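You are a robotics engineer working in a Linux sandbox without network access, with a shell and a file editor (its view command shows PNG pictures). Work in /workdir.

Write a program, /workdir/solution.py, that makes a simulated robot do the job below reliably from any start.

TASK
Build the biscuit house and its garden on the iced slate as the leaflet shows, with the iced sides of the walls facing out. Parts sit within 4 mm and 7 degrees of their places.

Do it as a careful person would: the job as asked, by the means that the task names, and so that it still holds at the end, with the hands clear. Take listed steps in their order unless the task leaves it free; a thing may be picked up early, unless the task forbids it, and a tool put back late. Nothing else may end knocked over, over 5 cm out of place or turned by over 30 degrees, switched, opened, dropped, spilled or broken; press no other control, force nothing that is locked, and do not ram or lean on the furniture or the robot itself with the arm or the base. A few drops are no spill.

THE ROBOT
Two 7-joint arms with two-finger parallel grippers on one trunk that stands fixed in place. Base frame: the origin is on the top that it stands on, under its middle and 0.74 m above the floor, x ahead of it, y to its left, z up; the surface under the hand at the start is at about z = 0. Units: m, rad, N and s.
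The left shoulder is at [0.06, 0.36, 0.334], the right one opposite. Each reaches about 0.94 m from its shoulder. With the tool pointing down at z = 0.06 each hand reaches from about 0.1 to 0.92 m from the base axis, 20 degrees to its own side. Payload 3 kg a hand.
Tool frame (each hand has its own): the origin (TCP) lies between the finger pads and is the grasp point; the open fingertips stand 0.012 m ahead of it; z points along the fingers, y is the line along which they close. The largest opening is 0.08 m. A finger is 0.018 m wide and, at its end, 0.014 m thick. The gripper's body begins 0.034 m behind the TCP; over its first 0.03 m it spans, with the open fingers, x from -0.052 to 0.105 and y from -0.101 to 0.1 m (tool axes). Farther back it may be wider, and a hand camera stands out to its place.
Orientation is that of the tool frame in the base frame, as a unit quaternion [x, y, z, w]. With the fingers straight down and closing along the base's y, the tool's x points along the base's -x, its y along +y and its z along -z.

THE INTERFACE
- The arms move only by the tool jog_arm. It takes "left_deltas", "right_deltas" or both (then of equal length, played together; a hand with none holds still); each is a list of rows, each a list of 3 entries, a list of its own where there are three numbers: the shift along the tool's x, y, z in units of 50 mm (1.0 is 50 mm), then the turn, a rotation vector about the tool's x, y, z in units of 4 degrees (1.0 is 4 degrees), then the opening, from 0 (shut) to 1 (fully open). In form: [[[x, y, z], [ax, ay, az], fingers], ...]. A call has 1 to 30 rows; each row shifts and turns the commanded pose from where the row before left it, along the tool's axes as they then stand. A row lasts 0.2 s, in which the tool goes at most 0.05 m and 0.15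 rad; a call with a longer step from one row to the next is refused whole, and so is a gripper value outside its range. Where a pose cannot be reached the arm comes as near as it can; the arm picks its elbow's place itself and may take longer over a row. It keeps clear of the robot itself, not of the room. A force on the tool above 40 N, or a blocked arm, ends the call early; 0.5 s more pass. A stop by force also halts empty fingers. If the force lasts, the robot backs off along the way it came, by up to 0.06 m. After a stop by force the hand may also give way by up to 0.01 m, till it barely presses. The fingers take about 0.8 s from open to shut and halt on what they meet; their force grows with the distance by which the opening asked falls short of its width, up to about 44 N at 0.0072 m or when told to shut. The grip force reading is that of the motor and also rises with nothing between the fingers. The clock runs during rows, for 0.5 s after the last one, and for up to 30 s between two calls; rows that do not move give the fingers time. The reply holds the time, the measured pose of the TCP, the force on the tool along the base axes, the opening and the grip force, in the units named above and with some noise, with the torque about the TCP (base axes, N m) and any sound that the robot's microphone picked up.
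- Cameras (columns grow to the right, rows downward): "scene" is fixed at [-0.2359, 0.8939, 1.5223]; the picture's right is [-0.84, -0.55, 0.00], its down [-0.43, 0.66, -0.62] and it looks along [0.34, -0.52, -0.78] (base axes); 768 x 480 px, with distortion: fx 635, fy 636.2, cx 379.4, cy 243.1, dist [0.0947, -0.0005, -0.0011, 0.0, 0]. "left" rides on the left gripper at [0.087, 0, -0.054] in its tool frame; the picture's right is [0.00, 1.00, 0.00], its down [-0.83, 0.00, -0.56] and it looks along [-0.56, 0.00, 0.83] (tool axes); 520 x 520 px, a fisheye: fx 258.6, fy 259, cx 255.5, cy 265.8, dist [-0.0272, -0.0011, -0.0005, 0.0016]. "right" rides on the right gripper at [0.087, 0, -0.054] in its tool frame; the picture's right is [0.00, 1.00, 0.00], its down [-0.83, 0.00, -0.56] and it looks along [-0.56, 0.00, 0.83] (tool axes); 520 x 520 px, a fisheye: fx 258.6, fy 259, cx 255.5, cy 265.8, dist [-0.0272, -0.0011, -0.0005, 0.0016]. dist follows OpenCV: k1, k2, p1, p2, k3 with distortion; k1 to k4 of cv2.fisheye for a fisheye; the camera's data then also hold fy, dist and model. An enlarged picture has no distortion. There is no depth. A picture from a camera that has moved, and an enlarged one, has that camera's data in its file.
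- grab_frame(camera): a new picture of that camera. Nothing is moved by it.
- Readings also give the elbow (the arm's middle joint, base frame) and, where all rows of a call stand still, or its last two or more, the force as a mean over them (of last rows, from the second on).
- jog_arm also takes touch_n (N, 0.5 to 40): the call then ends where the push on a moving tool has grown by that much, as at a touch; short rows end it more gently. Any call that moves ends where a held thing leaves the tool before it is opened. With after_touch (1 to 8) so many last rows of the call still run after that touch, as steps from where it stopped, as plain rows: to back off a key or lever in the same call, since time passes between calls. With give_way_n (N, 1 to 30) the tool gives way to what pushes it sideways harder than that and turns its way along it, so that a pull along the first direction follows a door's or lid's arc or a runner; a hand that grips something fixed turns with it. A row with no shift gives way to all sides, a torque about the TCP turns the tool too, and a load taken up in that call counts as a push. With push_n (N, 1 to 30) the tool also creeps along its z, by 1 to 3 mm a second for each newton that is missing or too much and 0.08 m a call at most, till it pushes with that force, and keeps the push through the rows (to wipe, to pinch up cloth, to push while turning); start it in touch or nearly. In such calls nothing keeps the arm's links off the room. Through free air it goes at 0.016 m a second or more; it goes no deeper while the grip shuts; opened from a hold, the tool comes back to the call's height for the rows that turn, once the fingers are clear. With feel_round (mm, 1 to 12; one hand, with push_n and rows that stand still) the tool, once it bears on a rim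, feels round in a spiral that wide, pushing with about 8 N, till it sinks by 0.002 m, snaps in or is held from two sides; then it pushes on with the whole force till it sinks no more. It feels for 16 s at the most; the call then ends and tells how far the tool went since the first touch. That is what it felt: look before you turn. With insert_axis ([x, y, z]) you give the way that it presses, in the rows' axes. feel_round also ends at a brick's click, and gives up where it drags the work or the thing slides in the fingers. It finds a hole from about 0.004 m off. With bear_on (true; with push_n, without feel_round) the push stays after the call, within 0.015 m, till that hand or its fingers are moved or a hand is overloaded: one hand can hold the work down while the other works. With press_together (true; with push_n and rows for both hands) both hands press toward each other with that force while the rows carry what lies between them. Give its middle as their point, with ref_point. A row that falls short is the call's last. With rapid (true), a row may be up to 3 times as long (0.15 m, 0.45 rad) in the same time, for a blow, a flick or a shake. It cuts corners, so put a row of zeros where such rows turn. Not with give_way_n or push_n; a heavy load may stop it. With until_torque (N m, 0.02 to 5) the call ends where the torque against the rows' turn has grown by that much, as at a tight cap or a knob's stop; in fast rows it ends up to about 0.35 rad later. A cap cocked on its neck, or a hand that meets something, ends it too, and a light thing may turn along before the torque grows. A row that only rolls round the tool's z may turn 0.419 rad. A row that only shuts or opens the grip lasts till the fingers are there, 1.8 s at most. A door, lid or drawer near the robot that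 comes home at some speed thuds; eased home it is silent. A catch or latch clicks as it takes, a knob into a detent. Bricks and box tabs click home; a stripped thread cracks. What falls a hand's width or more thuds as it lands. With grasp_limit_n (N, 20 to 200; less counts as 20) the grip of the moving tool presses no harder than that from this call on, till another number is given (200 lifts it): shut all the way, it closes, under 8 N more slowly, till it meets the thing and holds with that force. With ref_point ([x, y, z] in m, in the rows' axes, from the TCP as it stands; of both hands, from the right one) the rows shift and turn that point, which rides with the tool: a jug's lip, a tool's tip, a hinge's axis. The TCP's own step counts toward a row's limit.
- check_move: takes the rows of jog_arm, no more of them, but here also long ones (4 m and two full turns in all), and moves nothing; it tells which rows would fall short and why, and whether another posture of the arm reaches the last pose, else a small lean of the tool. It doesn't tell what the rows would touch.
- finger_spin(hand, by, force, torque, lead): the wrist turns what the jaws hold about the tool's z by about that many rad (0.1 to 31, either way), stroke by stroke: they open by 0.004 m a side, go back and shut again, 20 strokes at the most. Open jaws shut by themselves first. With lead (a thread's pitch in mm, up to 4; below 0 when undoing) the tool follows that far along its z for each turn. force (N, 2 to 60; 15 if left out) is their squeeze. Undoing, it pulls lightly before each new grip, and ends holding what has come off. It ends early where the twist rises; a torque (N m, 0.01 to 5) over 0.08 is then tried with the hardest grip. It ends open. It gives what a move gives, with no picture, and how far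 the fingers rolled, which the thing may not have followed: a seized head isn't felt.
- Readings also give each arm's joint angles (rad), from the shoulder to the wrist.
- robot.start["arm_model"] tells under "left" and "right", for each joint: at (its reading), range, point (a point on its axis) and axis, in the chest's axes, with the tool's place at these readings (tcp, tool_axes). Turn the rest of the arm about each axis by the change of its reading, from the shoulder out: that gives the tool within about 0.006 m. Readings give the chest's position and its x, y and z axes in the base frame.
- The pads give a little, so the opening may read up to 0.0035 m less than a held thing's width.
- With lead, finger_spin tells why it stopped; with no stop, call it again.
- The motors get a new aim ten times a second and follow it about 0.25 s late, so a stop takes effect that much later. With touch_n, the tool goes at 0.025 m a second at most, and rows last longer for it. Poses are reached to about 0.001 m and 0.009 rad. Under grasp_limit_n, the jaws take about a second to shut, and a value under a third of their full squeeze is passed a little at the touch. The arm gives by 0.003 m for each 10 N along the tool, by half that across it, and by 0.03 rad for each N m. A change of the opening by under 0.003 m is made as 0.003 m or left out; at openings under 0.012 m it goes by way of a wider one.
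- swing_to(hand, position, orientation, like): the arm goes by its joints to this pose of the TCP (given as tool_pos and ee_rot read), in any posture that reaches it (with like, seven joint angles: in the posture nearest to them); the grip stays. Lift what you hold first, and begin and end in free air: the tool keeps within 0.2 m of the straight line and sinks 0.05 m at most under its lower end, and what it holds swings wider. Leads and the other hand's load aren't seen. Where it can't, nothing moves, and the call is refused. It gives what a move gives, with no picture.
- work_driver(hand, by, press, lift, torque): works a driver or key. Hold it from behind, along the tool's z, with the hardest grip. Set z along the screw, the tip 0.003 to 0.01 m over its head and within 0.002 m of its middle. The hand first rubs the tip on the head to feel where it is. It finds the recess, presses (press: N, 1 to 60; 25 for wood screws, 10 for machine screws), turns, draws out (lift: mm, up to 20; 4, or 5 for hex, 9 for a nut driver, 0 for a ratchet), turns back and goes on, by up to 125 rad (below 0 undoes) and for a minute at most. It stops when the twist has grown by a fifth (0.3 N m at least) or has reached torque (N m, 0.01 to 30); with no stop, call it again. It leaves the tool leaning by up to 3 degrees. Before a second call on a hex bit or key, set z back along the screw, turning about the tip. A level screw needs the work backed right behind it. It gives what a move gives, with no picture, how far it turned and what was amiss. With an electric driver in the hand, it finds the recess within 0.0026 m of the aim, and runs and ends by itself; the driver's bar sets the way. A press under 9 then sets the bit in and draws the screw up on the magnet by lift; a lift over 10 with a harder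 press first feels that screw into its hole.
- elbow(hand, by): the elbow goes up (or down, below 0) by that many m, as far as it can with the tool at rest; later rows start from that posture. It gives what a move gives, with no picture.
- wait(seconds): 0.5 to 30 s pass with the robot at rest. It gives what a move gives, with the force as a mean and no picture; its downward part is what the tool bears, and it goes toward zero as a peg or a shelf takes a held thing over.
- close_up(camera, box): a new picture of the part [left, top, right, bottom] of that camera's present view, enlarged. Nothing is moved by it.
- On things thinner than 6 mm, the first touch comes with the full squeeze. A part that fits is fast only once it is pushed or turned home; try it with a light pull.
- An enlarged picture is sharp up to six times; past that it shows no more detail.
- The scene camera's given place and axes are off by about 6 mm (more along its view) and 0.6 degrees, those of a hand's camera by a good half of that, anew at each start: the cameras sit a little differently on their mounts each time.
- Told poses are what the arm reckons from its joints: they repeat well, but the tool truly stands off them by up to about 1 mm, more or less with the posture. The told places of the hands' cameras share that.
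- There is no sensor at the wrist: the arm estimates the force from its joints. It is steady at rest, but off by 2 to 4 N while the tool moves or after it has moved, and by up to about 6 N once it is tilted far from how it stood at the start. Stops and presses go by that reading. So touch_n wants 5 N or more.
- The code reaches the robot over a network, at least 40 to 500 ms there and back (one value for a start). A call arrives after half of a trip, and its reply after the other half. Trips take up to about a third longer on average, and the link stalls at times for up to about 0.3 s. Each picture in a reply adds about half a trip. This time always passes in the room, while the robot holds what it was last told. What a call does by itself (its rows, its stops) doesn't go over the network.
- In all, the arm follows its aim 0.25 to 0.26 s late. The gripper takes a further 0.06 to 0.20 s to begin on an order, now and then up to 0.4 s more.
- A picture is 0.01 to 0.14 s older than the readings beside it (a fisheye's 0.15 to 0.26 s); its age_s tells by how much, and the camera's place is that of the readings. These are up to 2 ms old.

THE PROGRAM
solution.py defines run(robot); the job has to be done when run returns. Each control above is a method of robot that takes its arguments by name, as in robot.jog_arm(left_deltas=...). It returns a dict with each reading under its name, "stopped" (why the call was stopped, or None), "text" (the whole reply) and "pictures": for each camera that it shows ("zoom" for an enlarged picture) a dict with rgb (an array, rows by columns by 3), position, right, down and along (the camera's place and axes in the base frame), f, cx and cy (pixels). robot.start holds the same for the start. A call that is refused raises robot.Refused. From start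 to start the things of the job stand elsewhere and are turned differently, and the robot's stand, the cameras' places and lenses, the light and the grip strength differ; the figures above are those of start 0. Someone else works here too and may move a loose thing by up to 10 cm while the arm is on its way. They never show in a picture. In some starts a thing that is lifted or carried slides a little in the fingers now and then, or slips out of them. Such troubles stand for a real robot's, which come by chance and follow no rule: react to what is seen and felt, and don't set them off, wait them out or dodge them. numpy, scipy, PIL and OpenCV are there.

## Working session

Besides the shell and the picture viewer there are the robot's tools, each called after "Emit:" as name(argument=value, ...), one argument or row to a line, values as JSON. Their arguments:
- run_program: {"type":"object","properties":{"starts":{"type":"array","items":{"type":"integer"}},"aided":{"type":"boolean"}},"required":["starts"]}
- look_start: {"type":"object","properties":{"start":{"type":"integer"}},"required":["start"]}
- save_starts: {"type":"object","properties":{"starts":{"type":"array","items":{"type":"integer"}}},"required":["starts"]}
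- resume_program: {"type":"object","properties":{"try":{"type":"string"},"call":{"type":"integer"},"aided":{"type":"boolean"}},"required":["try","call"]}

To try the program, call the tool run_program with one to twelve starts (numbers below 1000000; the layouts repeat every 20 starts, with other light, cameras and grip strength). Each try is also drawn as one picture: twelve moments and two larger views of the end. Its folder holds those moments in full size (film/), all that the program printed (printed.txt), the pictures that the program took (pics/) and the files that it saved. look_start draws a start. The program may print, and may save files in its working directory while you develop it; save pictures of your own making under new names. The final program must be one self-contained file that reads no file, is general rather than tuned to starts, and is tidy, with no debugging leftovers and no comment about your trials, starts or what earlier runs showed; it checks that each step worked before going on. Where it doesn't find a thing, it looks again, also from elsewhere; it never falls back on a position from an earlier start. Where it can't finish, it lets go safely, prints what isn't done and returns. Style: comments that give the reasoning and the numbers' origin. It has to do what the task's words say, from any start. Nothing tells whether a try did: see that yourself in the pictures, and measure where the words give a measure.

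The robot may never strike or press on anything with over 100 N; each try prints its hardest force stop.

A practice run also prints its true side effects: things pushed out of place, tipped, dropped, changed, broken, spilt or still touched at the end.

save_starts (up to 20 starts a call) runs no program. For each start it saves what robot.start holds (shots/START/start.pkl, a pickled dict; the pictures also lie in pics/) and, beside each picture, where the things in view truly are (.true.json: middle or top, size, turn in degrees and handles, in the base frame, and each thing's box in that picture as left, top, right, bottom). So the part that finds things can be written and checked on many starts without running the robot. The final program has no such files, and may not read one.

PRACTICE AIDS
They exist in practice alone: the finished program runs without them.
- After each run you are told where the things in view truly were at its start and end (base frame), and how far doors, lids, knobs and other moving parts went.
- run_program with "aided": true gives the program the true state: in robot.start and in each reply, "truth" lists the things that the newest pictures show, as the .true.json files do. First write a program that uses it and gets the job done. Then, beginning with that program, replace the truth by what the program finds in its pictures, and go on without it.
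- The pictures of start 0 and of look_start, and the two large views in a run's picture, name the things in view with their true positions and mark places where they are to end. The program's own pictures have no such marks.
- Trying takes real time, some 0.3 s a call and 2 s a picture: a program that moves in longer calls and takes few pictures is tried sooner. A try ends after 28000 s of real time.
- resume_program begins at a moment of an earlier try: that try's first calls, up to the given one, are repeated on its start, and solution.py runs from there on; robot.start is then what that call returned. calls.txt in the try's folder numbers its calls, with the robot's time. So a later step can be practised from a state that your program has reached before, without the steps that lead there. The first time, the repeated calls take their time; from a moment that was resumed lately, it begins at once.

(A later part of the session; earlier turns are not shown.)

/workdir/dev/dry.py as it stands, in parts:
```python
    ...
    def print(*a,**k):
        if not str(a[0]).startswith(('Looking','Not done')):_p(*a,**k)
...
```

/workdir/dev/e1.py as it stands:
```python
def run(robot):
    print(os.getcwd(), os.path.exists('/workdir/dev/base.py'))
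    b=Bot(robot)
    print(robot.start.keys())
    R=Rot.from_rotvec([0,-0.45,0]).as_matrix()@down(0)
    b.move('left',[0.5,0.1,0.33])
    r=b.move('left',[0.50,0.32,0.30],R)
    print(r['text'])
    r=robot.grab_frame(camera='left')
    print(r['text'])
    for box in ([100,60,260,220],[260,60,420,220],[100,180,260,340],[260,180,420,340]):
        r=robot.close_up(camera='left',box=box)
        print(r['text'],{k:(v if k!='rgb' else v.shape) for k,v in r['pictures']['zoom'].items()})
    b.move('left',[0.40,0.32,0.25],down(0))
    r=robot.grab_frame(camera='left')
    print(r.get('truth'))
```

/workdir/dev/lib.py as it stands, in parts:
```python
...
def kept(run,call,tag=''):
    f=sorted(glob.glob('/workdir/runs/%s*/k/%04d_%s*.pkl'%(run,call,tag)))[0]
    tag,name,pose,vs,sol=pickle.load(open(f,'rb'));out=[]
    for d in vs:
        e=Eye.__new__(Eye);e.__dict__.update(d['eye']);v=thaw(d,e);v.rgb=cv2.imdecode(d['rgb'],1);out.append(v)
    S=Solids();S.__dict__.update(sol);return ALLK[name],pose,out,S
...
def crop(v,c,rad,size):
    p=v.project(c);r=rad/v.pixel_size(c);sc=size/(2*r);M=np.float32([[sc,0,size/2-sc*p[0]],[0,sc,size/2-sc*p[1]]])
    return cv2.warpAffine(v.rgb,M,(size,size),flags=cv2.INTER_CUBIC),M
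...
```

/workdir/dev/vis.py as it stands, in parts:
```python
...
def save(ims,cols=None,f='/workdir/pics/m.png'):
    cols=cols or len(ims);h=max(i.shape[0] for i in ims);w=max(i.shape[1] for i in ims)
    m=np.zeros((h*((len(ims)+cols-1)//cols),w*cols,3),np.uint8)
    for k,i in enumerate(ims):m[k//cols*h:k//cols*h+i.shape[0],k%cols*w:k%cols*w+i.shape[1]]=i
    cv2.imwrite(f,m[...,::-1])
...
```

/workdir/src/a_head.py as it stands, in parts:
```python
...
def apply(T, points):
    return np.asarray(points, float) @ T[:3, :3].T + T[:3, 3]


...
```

```bash
cd /workdir; for s in 61 66 77; do echo == $s; grep -A12 "PLAN meringue" runs/027_start$s/log.txt | grep -E "X |PLAN" | cut -c1-150; done; grep -n "limit" dev/p5.py dev/p6.py dev/p7.py dev/p8.py | cut -c1-240
```

```text
== 61
 335 PLAN meringue tip right [1.2 0.0 16.4 0.0 -160.0 0.0]
 348 X first None
 352 X meringue tip 19.31 19.6 0.1 | 19.6 0.0 | 19.6 0.0 | 19.6 0.0 None None
 360 X meringue tip 19.39 19.6 0.0 | 19.6 0.1 | 19.6 0.1 | 19.6 0.1 None None
 370 X meringue tip 19.33 19.6 0.0 | 19.6 0.1 | 19.6 0.0 | 19.6 0.1 None None
 381 X meringue tip 19.39 19.6 0.1 | 19.6 0.1 | 19.6 0.1 | 19.6 0.0 None None
 392 X meringue tip 19.56 19.6 0.1 | 19.6 0.0 | 19.6 0.0 | 19.6 0.1 None None
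 403 X meringue tip 19.32 19.6 0.0 | 19.6 0.1 | 19.6 0.1 | 19.6 0.1 None None
 413 X meringue tip 19.54 19.6 0.0 | 19.6 0.2 | 19.6 0.1 | 19.6 0.1 None None
 424 X meringue tip 19.43 19.6 0.0 | 19.6 0.1 | 19.6 0.0 | 19.6 0.0 None None
 433 X meringue tip 19.57 19.6 0.1 | 19.6 0.0 | 19.6 0.1 | 19.6 0.1 None None
 444 X meringue tip 19.41 19.6 0.1 | 19.6 0.0 | 19.6 0.0 | 19.6 0.0 None None
== 66
 267 PLAN meringue tip right [1.2 0.0 20.9 0.0 -160.0 0.0]
 277 X first None
 281 X meringue tip 19.39 19.5 0.7 | 19.5 0.8 | 19.5 0.8 | 19.5 1.1 None None
 292 X meringue tip 19.41 19.5 0.4 | 19.5 0.0 | 19.5 0.3 | 19.5 0.1 None None
 303 X meringue tip 19.35 19.5 0.1 | 19.5 0.0 | 19.5 0.0 | 19.5 0.1 None None
 314 X meringue tip 19.47 19.5 0.1 | 19.5 0.1 | 19.5 0.1 | 19.5 0.1 None None
 322 X meringue tip 19.33 19.5 0.2 | 19.5 0.1 | 19.5 0.0 | 19.5 0.0 None None
 332 X meringue tip 19.44 19.5 0.0 | 19.5 0.1 | 19.5 0.0 | 19.5 0.0 None None
 343 X meringue tip 19.38 19.5 0.1 | 19.5 0.1 | 19.5 0.1 | 19.5 0.1 None None
 354 X meringue tip 19.50 19.5 0.1 | 19.5 0.1 | 19.5 0.1 | 19.5 0.1 None None
 364 X meringue tip 19.52 19.5 0.1 | 19.5 0.1 | 19.5 0.0 | 19.5 0.1 None None
 375 X meringue tip 19.52 19.5 0.0 | 19.5 0.0 | 19.5 0.1 | 19.5 0.0 None None
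== 77
 353 PLAN meringue tip right [1.6 -0.7 16.9 -29.3 -147.5 -7.9]
 364 X first None
 368 X meringue tip 19.49 19.6 1.2 | 19.6 1.1 | 19.6 1.1 | 19.6 1.1 None None
 376 X meringue tip 19.57 19.9 0.4 | 19.9 1.0 | 19.9 0.4 | 19.9 0.4 None None
 384 X meringue tip 19.37 19.6 2.1 | 19.6 1.9 | 19.6 2.2 | 19.6 2.0 None None
 395 X meringue tip 19.48 19.9 0.7 | 19.9 0.4 | 19.9 0.1 | 19.9 0.7 None None
 406 X meringue tip 19.46 19.9 0.8 | 19.9 0.1 | 19.9 0.0 | 19.9 0.0 None None
 417 X meringue tip 19.59 19.9 0.1 | 19.9 0.0 | 19.9 0.1 | 19.9 0.1 None None
 428 X meringue tip 19.54 19.9 0.1 | 19.9 0.0 | 19.9 0.0 | 19.9 0.1 None None
 439 X meringue tip 19.52 19.9 0.0 | 19.9 0.0 | 19.9 0.1 | 19.9 0.0 None None
 448 X meringue tip 19.47 19.9 0.0 | 19.9 0.0 | 19.9 0.0 | 19.9 0.1 None None
 459 X meringue tip 19.31 19.2 0.6 | 19.2 1.1 | 19.2 1.0 | 19.2 1.5 None None
dev/p5.py:8:        return self.call('jog_arm',**{h+'_deltas':[[[0,0,0],[0,0,0],o/MAX_GAP]]*n},grasp_limit_n=200)
dev/p6.py:11:        return self.call('jog_arm',**{h+'_deltas':[r]*n+([[[0,dy/0.05,0],[0,0,0],o/MAX_GAP],r] if dy else [])},grasp_limit_n=lim)
dev/p7.py:13:        return self.call('jog_arm',**{h+'_deltas':rows+([[[0,dy/0.05,0],[0,0,0],o/MAX_GAP],r] if dy else [])},grasp_limit_n=200)
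dev/p8.py:13:        return self.call('jog_arm',**{h+'_deltas':rows+([[[0,dy/0.05,0],[0,0,0],o/MAX_GAP],r] if dy else [])},grasp_limit_n=200)
```

```bash
cd /workdir; cat dev/p6.py | cut -c1-250; grep -h -i "lim\| 20 " runs/024_start43/log.txt | cut -c1-260 | head -14
```

```text
START=int(os.getcwd().split('start')[-1].split('_')[0])
CAP[0]=3000
class Done(Trouble):pass
rng=np.random.default_rng(START)
def experiment(self,w,name,trials):
    h=self.hand;T0_=self.pose.copy()
    g=lambda r:'%.1f %.1f'%(1000*r[h+'_finger_gap'],r[h+'_finger_force'])
    def go(o,n,lim,dy=0):
        self.opening=o;r=[[0,0,0],[0,0,0],o/MAX_GAP]
        return self.call('jog_arm',**{h+'_deltas':[r]*n+([[[0,dy/0.05,0],[0,0,0],o/MAX_GAP],r] if dy else [])},grasp_limit_n=lim)
    y=lambda:(inv(T0_)@self.pose)[1,3]
    for lim,off,s in trials:
        y0=y();d=max(rng.choice([3.5,5,8]),s+2*off+1.5)
        a=go(w+(d-s)/1000,1,200,-np.sign(y0+1e-9)*off/1000);b=go(w-s/1000,3,lim)
        note('X',name,lim,'%.1f'%(1000*(y()-y0)),'%.1f'%(1000*a[h+'_finger_gap']),'%.2f'%(1000*w-s),g(b),'%.1f'%(b['clock']-a['clock']),'%.1f'%(1000*y()),'S' if b['stopped'] else '-')
    if name=='snow':
        go(w+0.008,1,200)
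        try:
            r=self.call('finger_spin',hand=h,by=-0.1,force=3,lead=-1.0);note('SPIN',g(r),show(inv(T0_)@self.pose),r['text'].splitlines()[-2:])
        except Exception as e:note('SPIN',repr(e))
    go(w+0.01,1,200);self.move(backed_off(self.pose,0.06))
    if name=='snow':
        for i in range(30):
            o=0.013+0.005*(i%2)+rng.uniform(0,0.001);lim=[200,20,20][i//10] if i<20 or i%2 else 200
            t=CLOCK[0];r=go(o,1,lim);note('AIR',lim,'%.2f'%(1000*o),g(r),'%.1f'%(r['clock']-t))
    raise Done()
U=rng.uniform
_sf=Arm.set_fingers
def sf(self,opening):
    if opening==0: experiment(self,0.020,'snow',[(int(rng.choice([200,200,20])),rng.choice([0,0.8,1.6]),U(-0.5,1.8)) for i in range(50)])
    _sf(self,opening)
Arm.set_fingers=sf
def fragile():
    A=[(200,rng.choice([0.8,1.6]),U(-1.2,-0.2)) for i in range(12)]+[(200,0,0),(200,0,0.4)]
    B=[(20,0,U(0.4,1.4)) for i in range(16)]
    C=[(200,rng.choice([1.0,1.6]),0.7) for i in range(16)]
    return A+(B+C if START%2 else C+[(200,0,0.4)]+B)
Arm.pinch=lambda self,w:experiment(self,w,'roll' if w<0.016 else 'tip',fragile())
def build(self):
    for kind in (SNOWMAN,TIP,ROLL):
        try:
            part=next(p for p in self.scene.parts if p.kind is kind)
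            for _ in range(3):
                plan=self.plan(part,[inv(self.scene.slate)@raised(part.pose,h) for h in (0.03,0.02,0.01)])
                note('PLAN',kind.name,plan.arm.hand,show(plan.grasp))
                self.grip(plan,part)
        except Done:pass
        except Exception as e:note('FAILED',repr(e))
Builder.build=build
Builder.finish=lambda self:None
  85 X snow 20 -1.4 27.8 19.89 20.0 0.1 1.4 -1.0 -
  93 X snow 20 -1.4 24.0 20.49 20.8 0.1 1.2 -0.2 -
 101 X snow 20 0.0 23.5 18.33 19.7 4.2 1.4 0.5 -
 103 X snow 20 -1.8 28.6 20.42 20.8 0.0 1.3 -1.2 -
 109 X snow 20 0.0 27.0 19.23 19.7 3.3 1.4 -1.2 -
 121 X snow 20 -1.2 24.0 20.33 20.0 0.2 1.2 -1.2 -
 123 X snow 20 0.4 28.1 20.31 20.0 0.1 1.3 -0.8 -
 137 X snow 20 -1.4 26.7 18.74 19.7 4.5 1.4 -0.8 -
 145 X snow 20 -1.3 26.7 18.48 19.7 4.0 1.4 -0.8 -
 147 X snow 20 1.1 27.8 19.36 19.2 9.7 1.4 0.3 -
 151 X snow 20 -1.6 24.8 18.47 19.7 4.6 2.1 -1.2 -
 159 X snow 20 0.5 24.8 19.38 19.7 3.4 1.4 0.4 -
 161 X snow 20 -1.4 24.6 19.02 18.6 38.4 1.3 -1.0 S
 163 X snow 20 1.2 27.8 19.34 18.6 37.5 1.4 0.3 -
```

```bash
cd /workdir; grep -h "AIR" runs/024_start43/log.txt | cut -c1-60 | tr '\n' ';'; echo; grep -h "X [a-z]* 20 " runs/024_start*/log.txt | awk '{printf "%s ask%s gap%s F%s; ", $3,$7,$8,$9}' | cut -c1-5000
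```

```text
 182 AIR 200 13.48 14.0 0.0 1.1; 183 AIR 200 18.91 18.9 0.0 1.0; 184 AIR 200 13.51 14.0 0.0 1.0; 185 AIR 200 18.54 18.9 0.1 1.0; 186 AIR 200 13.94 14.0 0.1 0.9; 187 AIR 200 18.96 18.9 0.1 1.0; 188 AIR 200 13.65 14.0 0.1 1.0; 189 AIR 200 18.43 18.1 0.0 0.8; 190 AIR 200 13.14 13.0 0.1 1.2; 191 AIR 200 18.10 18.1 0.0 0.9; 192 AIR 20 13.30 13.0 0.0 1.0; 193 AIR 20 18.01 18.1 0.1 1.0; 194 AIR 20 13.85 14.0 0.1 0.9; 195 AIR 20 18.22 18.1 0.1 1.0; 196 AIR 20 13.16 13.0 0.0 0.9; 197 AIR 20 18.49 18.9 0.2 1.0; 198 AIR 20 13.64 14.0 0.0 1.0; 199 AIR 20 18.04 18.1 0.0 1.0; 200 AIR 20 13.13 13.0 0.0 1.0; 201 AIR 20 18.96 18.9 0.0 0.9; 202 AIR 200 13.61 14.0 0.0 1.0; 203 AIR 20 18.93 18.9 0.0 0.9; 204 AIR 200 13.21 13.0 0.0 1.0; 205 AIR 20 18.80 18.9 0.0 1.0; 206 AIR 200 13.15 13.0 0.1 0.9; 207 AIR 20 18.62 18.9 0.1 0.8; 208 AIR 200 13.80 14.0 0.1 1.0; 209 AIR 20 18.17 18.1 0.0 0.9; 210 AIR 200 13.09 13.0 0.1 1.0; 211 AIR 20 18.65 18.9 0.1 1.0;
snow ask19.89 gap20.0 F0.1; snow ask20.49 gap20.8 F0.1; snow ask18.33 gap19.7 F4.2; snow ask20.42 gap20.8 F0.0; snow ask19.23 gap19.7 F3.3; snow ask20.33 gap20.0 F0.2; snow ask20.31 gap20.0 F0.1; snow ask18.74 gap19.7 F4.5; snow ask18.48 gap19.7 F4.0; snow ask19.36 gap19.2 F9.7; snow ask18.47 gap19.7 F4.6; snow ask19.38 gap19.7 F3.4; snow ask19.02 gap18.6 F38.4; snow ask19.34 gap18.6 F37.5; snow ask18.89 gap19.7 F4.1; snow ask20.00 gap20.0 F0.6; snow ask18.22 gap19.4 F5.5; tip ask18.64 gap15.7 F29.9; tip ask19.28 gap18.9 F0.1; tip ask19.48 gap19.7 F0.0; tip ask19.35 gap19.7 F0.1; tip ask19.53 gap19.7 F0.0; tip ask19.04 gap18.9 F0.1; tip ask18.81 gap18.9 F0.0; tip ask18.93 gap18.9 F0.0; tip ask19.20 gap18.9 F0.0; tip ask18.82 gap18.9 F0.1; tip ask19.18 gap18.9 F0.0; tip ask19.59 gap19.7 F0.0; tip ask19.19 gap18.9 F0.1; tip ask19.48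 gap19.7 F0.1; tip ask19.45 gap19.7 F0.0; tip ask19.46 gap19.7 F0.0; roll ask13.55 gap13.8 F0.0; roll ask13.26 gap13.5 F1.6; roll ask13.07 gap11.6 F4.2; roll ask12.63 gap13.2 F1.7; roll ask12.75 gap11.9 F3.8; roll ask13.11 gap13.2 F1.7; roll ask12.79 gap13.0 F2.0; roll ask13.25 gap13.5 F1.8; roll ask13.57 gap13.8 F0.7; roll ask13.39 gap13.8 F0.1; roll ask13.54 gap13.8 F0.2; roll ask13.28 gap13.8 F0.1; roll ask13.07 gap13.2 F1.7; roll ask13.26 gap13.5 F2.1; roll ask13.07 gap11.6 F4.6; roll ask13.09 gap13.2 F2.4; snow ask18.53 gap19.1 F3.3; snow ask18.61 gap19.1 F4.1; snow ask18.84 gap20.2 F0.2; snow ask18.90 gap19.1 F2.5; snow ask18.54 gap20.2 F0.1; snow ask19.20 gap19.4 F0.0; snow ask18.34 gap19.1 F3.4; snow ask19.89 gap20.2 F0.0; snow ask18.67 gap19.1 F3.2; snow ask19.02 gap19.4 F0.1; tip ask19.45 gap19.8 F0.2; tip ask19.23 gap19.8 F0.1; tip ask18.99 gap19.1 F2.2; tip ask19.19 gap19.4 F0.5; tip ask19.50 gap19.4 F0.7; tip ask19.32 gap19.4 F0.0; tip ask19.48 gap19.4 F0.0; tip ask19.51 gap19.4 F0.0; tip ask19.55 gap19.4 F0.0; tip ask19.53 gap19.4 F0.1; tip ask19.54 gap19.4 F0.2; tip ask19.48 gap19.4 F0.0; tip ask18.63 gap19.1 F2.0; tip ask19.54 gap19.4 F0.1; tip ask18.89 gap19.1 F2.1; tip ask19.04 gap19.4 F1.1; roll ask13.35 gap13.7 F0.7; roll ask12.66 gap11.9 F5.1; roll ask13.01 gap13.3 F1.9; roll ask13.57 gap13.7 F1.5; roll ask12.88 gap13.0 F1.5; roll ask13.49 gap13.7 F1.6; roll ask12.66 gap13.0 F2.7; roll ask13.45 gap13.7 F1.5; roll ask12.85 gap13.0 F1.7; roll ask13.46 gap14.0 F0.0; roll ask13.23 gap13.3 F2.2; roll ask13.57 gap13.7 F1.6; roll ask12.71 gap13.0 F1.3; roll ask12.85 gap11.9 F5.2; roll ask13.24 gap13.3 F1.0; roll ask13.53 gap13.7 F1.2; snow ask20.47 gap20.6 F0.0; snow ask20.18 gap21.7 F0.0; snow ask18.94 gap19.2 F1.3; snow ask19.30 gap19.2 F0.0; snow ask18.38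 gap18.9 F3.7; snow ask19.83 gap19.6 F0.1; snow ask19.11 gap19.2 F3.0; snow ask20.20 gap20.3 F0.0; snow ask19.52 gap19.2 F0.6; snow ask19.41 gap19.2 F2.7; snow ask18.36 gap19.2 F5.7; snow ask18.75 gap18.5 F30.4; snow ask20.01 gap20.3 F0.1; snow ask20.26 gap19.2 F0.0; tip ask18.86 gap15.0 F20.5; tip ask18.69 gap18.5 F0.1; tip ask19.49 gap19.6 F0.1; tip ask18.88 gap18.5 F0.0; tip ask18.79 gap18.5 F0.1; tip ask19.22 gap18.5 F0.1; tip ask19.35 gap19.6 F0.0; tip ask18.78 gap18.5 F0.0; tip ask18.68 gap18.5 F0.0; tip ask19.15 gap19.6 F0.0; tip ask19.20 gap19.6 F0.0; tip ask19.27 gap19.6 F0.0; tip ask18.88 gap18.5 F0.1; tip ask18.80 gap18.5 F0.0; tip ask19.00 gap18.5 F0.0; tip ask18.92 gap18.5 F0.2; roll ask12.81 gap12.6 F1.6; roll ask12.95 gap14.7 F0.1; roll ask13.32 gap12.3 F3.7; roll ask13.57 gap14.0 F0.5; roll ask12.97 gap11.9 F4.5; roll ask13.20 gap13.3 F1.2; roll ask13.21 gap13.3 F0.0; roll ask12.62 gap14.3 F0.0; roll ask12.98 gap13.3 F0.1; roll ask12.88 gap12.3 F0.0; roll ask13.24 gap12.3 F0.1; roll ask13.57 gap15.4 F0.1; roll ask12.72 gap12.3 F0.0; roll ask13.41 gap12.3 F0.1; roll ask13.42 gap13.3 F0.1; roll ask13.51 gap13.3 F0.1; snow ask19.45 gap19.8 F1.8; snow ask19.97 gap20.1 F0.1; snow ask20.36 gap20.5 F0.1; snow ask20.14 gap19.8 F0.1; snow ask19.91 gap19.8 F0.0; snow ask18.30 gap19.5 F5.2; snow ask20.34 gap20.5 F0.1; snow ask19.28 gap20.5 F0.0; snow ask20.37 gap20.5 F0.2; snow ask18.42 gap19.1 F7.7; snow ask18.33 gap19.1 F4.8; tip ask19.59 gap19.1 F0.1; tip ask19.20 gap20.5 F0.0; tip ask18.90 gap19.1 F0.0; tip ask19.46 gap19.1 F0.0; tip ask18.61 gap18.8 F1.3; tip ask19.23 gap19.1 F0.6; tip ask19.27 gap19.1 F0.0; tip ask19.08 gap20.1 F0.1; tip ask18.80 gap19.1 F0.2; tip ask18.89 gap19.1 F0.1; tip ask18.75 gap20.1 F0.0; tip ask18.90 gap19.1 F0.2; tip ask18.61 gap18.8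 F0.5; tip ask19.53 gap19.8 F0.0; tip ask19.57 gap20.8 F0.0; tip ask18.96 gap19.1 F0.4; roll ask12.90 gap13.2 F1.7; roll ask12.62 gap12.5 F2.1; roll ask13.57 gap14.9 F0.0; roll ask12.82 gap11.6 F4.6; roll ask13.45 gap14.9 F0.0; roll ask13.51 gap13.9 F0.1; roll ask13.34 gap14.9 F0.2; roll ask13.25 gap13.9 F0.1; roll ask13.26 gap13.9 F0.1; roll ask13.20 gap13.2 F1.6; roll ask13.55 gap13.9 F2.2; roll ask12.76 gap13.2 F1.9; roll ask12.73 gap12.9 F1.8; roll ask12.82 gap12.9 F0.0; roll ask13.38 gap12.9 F0.0; roll ask12.63 gap12.9 F0.1; 
```

```bash
cd /workdir; export OMP_NUM_THREADS=1; cat > /tmp/b.py <<'E'
import sys;sys.path.insert(0,'/workdir/dev');from lib import *
fs=sorted(glob.glob('/workdir/runs/02[1378]*/k/*confirm_meringue*'));print(len(fs))
ims=[]
for f in fs[::2][:12]:
    run=f.split('/')[3];c=int(f.split('/')[-1][:4]);k,T,vs,S=kept(run,c,'confirm')
    im=crop(vs[0],apply(T,k.middle),0.022,300)[0][::-1,::-1].copy();cv2.putText(im,run[:3]+':'+run[9:],(3,14),0,.5,(255,0,0));ims.append(im)
save(ims,4)
E
python /tmp/b.py
```

```text
24
```

View /workdir/pics/m.png

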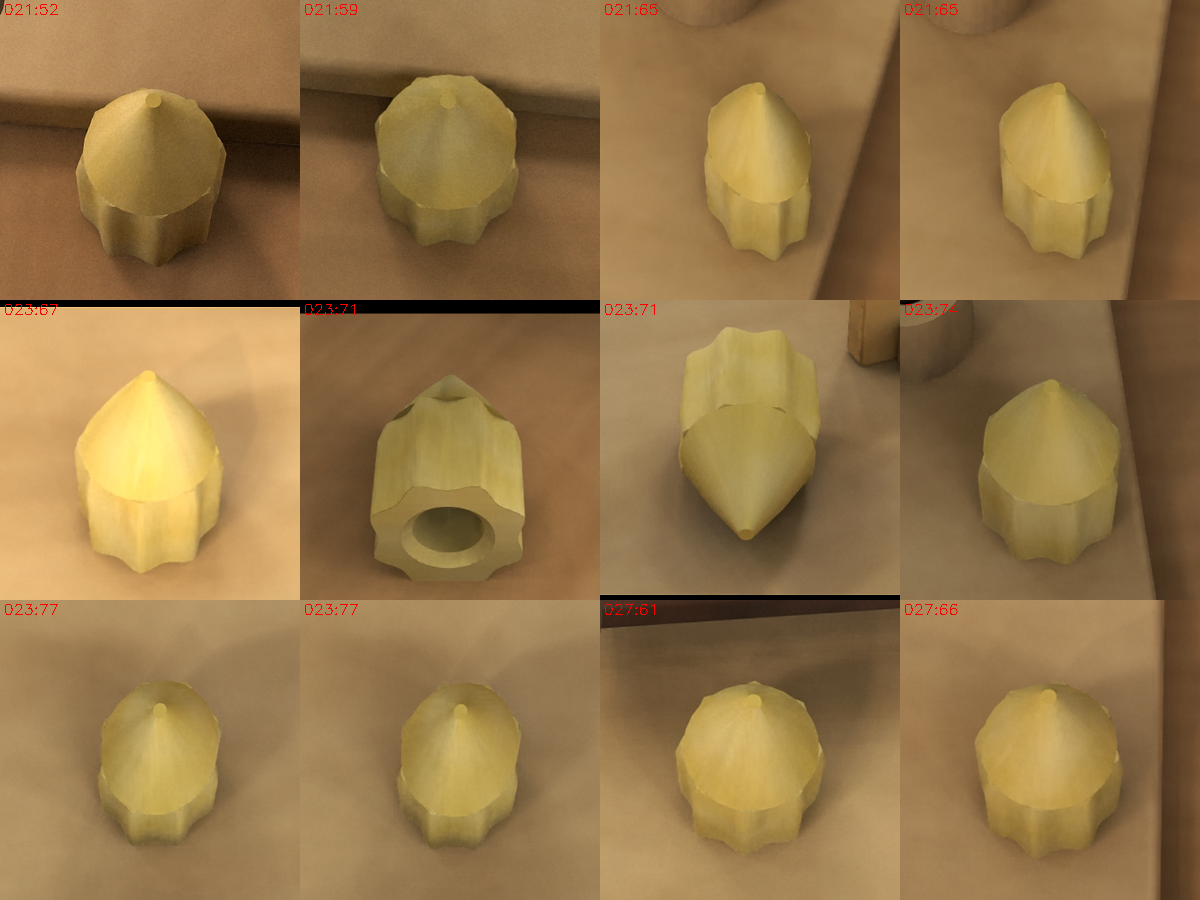

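```bash
cd /workdir; cat runs/028_start61/log.txt runs/028_start77/log.txt | grep -E " 80 |after0" | cut -c1-170; python -c "
import numpy as np;print(' '*19,' '.join('%.1f'%a for a in np.arange(12.6,14.9,0.15)))"; grep -n "grips\|\.turns\|is_fragile\|PINCH" src/*.py | grep -v "^src/b_" | cut -c1-150
```

```text
   0 left 80 80.0 12.6 12.6 12.6 13.1 13.6 13.1 13.8 13.8 13.3 13.8 13.6 13.8 14.5 14.3 15.0 15.0
   0 left after0 +10 13.1 13.1 13.1 13.1 13.1 13.1 14.0 14.0 14.0 14.0 14.0 14.0 14.0 15.0 15.0 15.0
   0 right 80 79.8 12.9 12.9 12.6 13.3 12.9 13.1 13.8 14.5 13.8 14.0 13.6 14.0 14.5 15.0 14.3 15.2
   0 right after0 +10 13.1 13.1 13.1 13.1 13.1 13.1 14.0 14.0 14.0 14.0 14.0 14.0 14.0 15.0 15.0 15.0
   0 left 80 79.8 12.3 13.3 12.9 13.3 13.6 13.3 13.6 13.6 13.6 14.3 14.3 14.3 14.0 15.0 14.3 14.7
   0 left after0 +10 12.9 12.9 12.9 12.9 12.9 12.9 14.0 14.0 14.0 14.0 14.0 14.0 14.0 15.0 15.0 15.0
   0 right 80 80.1 12.9 12.3 12.6 12.9 12.9 13.3 14.0 13.3 13.6 14.3 14.3 14.7 14.0 14.7 14.3 15.0
   0 right after0 +10 12.9 12.9 12.9 12.9 12.9 12.9 14.0 14.0 14.0 14.0 14.0 14.0 14.0 15.0 15.0 15.0
                    12.6 12.8 12.9 13.1 13.2 13.4 13.5 13.7 13.8 14.0 14.1 14.3 14.4 14.6 14.7 14.9
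src/e_arm.py:9:PINCH_FORCE = 1.2   # N; enough for a fragile part of a few grams, while soft food dents from 7 N on
src/e_arm.py:12:PINCH_STEPS = 0.0008, 0.0010, 0.0012, 0.0014, 0.0016, 0.0024, 0.0034
src/e_arm.py:132:        for short in PINCH_STEPS:
src/e_arm.py:138:            if self.squeeze > PINCH_FORCE:
src/g_parts.py:120:    turns = [0.0] if len(kind.turns) > 2 else np.radians(np.arange(0, 180, 4))
src/i_grasps.py:27:    for heading, point, width, cost in kind.grips:
src/i_grasps.py:106:        for angle in part.kind.turns:
src/j_looking.py:231:        if agreed < 0.5 and arm.squeeze < PINCH_FORCE / 3:
src/j_looking.py:244:        seat = min((self.scene.slate @ place.pose @ turn(angle * Z) for angle in kind.turns),
src/k_building.py:18:    return length, min(apart(pose, goal @ turn(angle * Z))[1] for angle in kind.turns)
src/k_building.py:206:        if part.kind.is_fragile:
src/k_building.py:211:        if not 0.8 * plan.width - 0.003 < arm.gap < plan.width + 0.004 or arm.squeeze < PINCH_FORCE:
src/k_building.py:269:            return min((scene.slate @ pose @ turn(angle * Z) @ arm.grasp for angle in kind.turns),
```

```bash
cd /workdir; for s in 61 63 66 77; do echo == $s; grep "X roof" runs/027_start$s/log.txt | sed -n '1,2p;23,26p' | cut -c1-80; done; grep -h " grip " runs/023_start*/log.txt | awk '{k=$4; a[k]=a[k]" "$3*1000} END{for(k in a)print k,a[k]}' | sort | cut -c1-250
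```

```text
== 61
  65 X roof 0 28.3 0.0 | 16.8 19.6 | 16.8 19.5
  68 X roof 0 27.6 0.2 | 16.8 20.3 | 16.8 19.7
 144 X roof 1 17.7 0.1 | 16.6 19.5 | 16.6 19.6
 148 X roof 1 17.5 0.0 | 16.6 19.5 | 16.6 19.1
 152 X roof 1 17.5 0.1 | 16.6 19.1 | 16.6 19.2
 156 X roof 1 17.5 0.0 | 16.3 21.0 | 16.3 20.5
== 63
  65 X roof 0 28.1 0.0 | 16.0 22.5 | 16.0 22.3
  68 X roof 0 27.7 0.0 | 15.6 21.7 | 15.6 22.0
 144 X roof 1 17.5 0.1 | 16.4 22.0 | 16.4 21.9
 148 X roof 1 17.2 0.4 | 16.4 21.4 | 16.4 21.4
 152 X roof 1 17.2 0.2 | 16.4 22.5 | 16.4 22.3
 156 X roof 1 17.2 0.4 | 16.4 21.1 | 16.4 21.6
== 66
 101 X roof 0 28.1 0.1 | 16.2 21.0 | 15.8 21.0
 104 X roof 0 28.1 0.0 | 15.8 20.9 | 15.8 21.2
 180 X roof 1 17.8 0.1 | 16.2 21.3 | 15.8 21.0
 184 X roof 1 18.2 0.1 | 15.8 20.5 | 15.8 20.7
 188 X roof 1 18.2 0.1 | 15.8 21.0 | 15.8 21.1
 192 X roof 1 18.2 0.0 | 15.8 20.8 | 15.8 21.1
== 77
  70 X roof 0 27.6 0.0 | 16.8 18.1 | 16.8 17.5
  73 X roof 0 27.6 0.2 | 16.8 19.2 | 16.8 19.2
 146 X roof 1 17.8 0.0 | 16.4 16.9 | 16.4 16.4
 150 X roof 1 17.5 0.1 | 16.4 16.9 | 16.4 17.6
 154 X roof 1 17.5 0.0 | 16.4 17.3 | 16.4 17.6
 158 X roof 1 17.5 0.1 | 16.4 17.1 | 16.4 17.0
0.006  6.7 6 6.2 5.5 5.9 5.9 5.9 5.9 6.2 5.9 5.9 5.6 5.9 5.9 5.9 5.3 4.6 5.6 5.9 5.6 5.2 5.8 6 5 5.9 6.3 6.3 5.9 5.9 5.9 5.9 5.8 6 6 5.8 6.1 5.8 6.5 6.5 6.3 6.6 6.3 6.3
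0.008  7.7 7.6 7.9 7.7 7.7 7.9 8
0.014  13.1 10.8 10.8 10.8 13.3 10.6 13.2 11.5 13.2 11.9 12.3
0.018  16.8 16.3 16 16.4 16.2 16.2 16.8 16.4 16.8 16.4 16.5 16.5 16.4 16.4 16.6 16.6 16.9 16.6 16.6 16.8 16.4
0.02  18.9 19.6 18.5 19.5 19.1 18.5 16.4 18.5 18.9 19 19 18.7 18.7 16.4 16.4 16.4 16.4 16.4
0.0246525  23.8 22.8 22.7 22.8 22.7
0.032869999999999996  30.4 30.4 30.4 30.7 31
0.0410875  38.5 38 38.5 38.2 38.5 38.5
0.0467875  40.1
0.049305  46.2 46.2 48.2 46.4 48.3
0.05  48.3 47.3 45.9 48.2 47.9 48.3 47.5 48.2 48.2 48.2
0.056145  46.5
```

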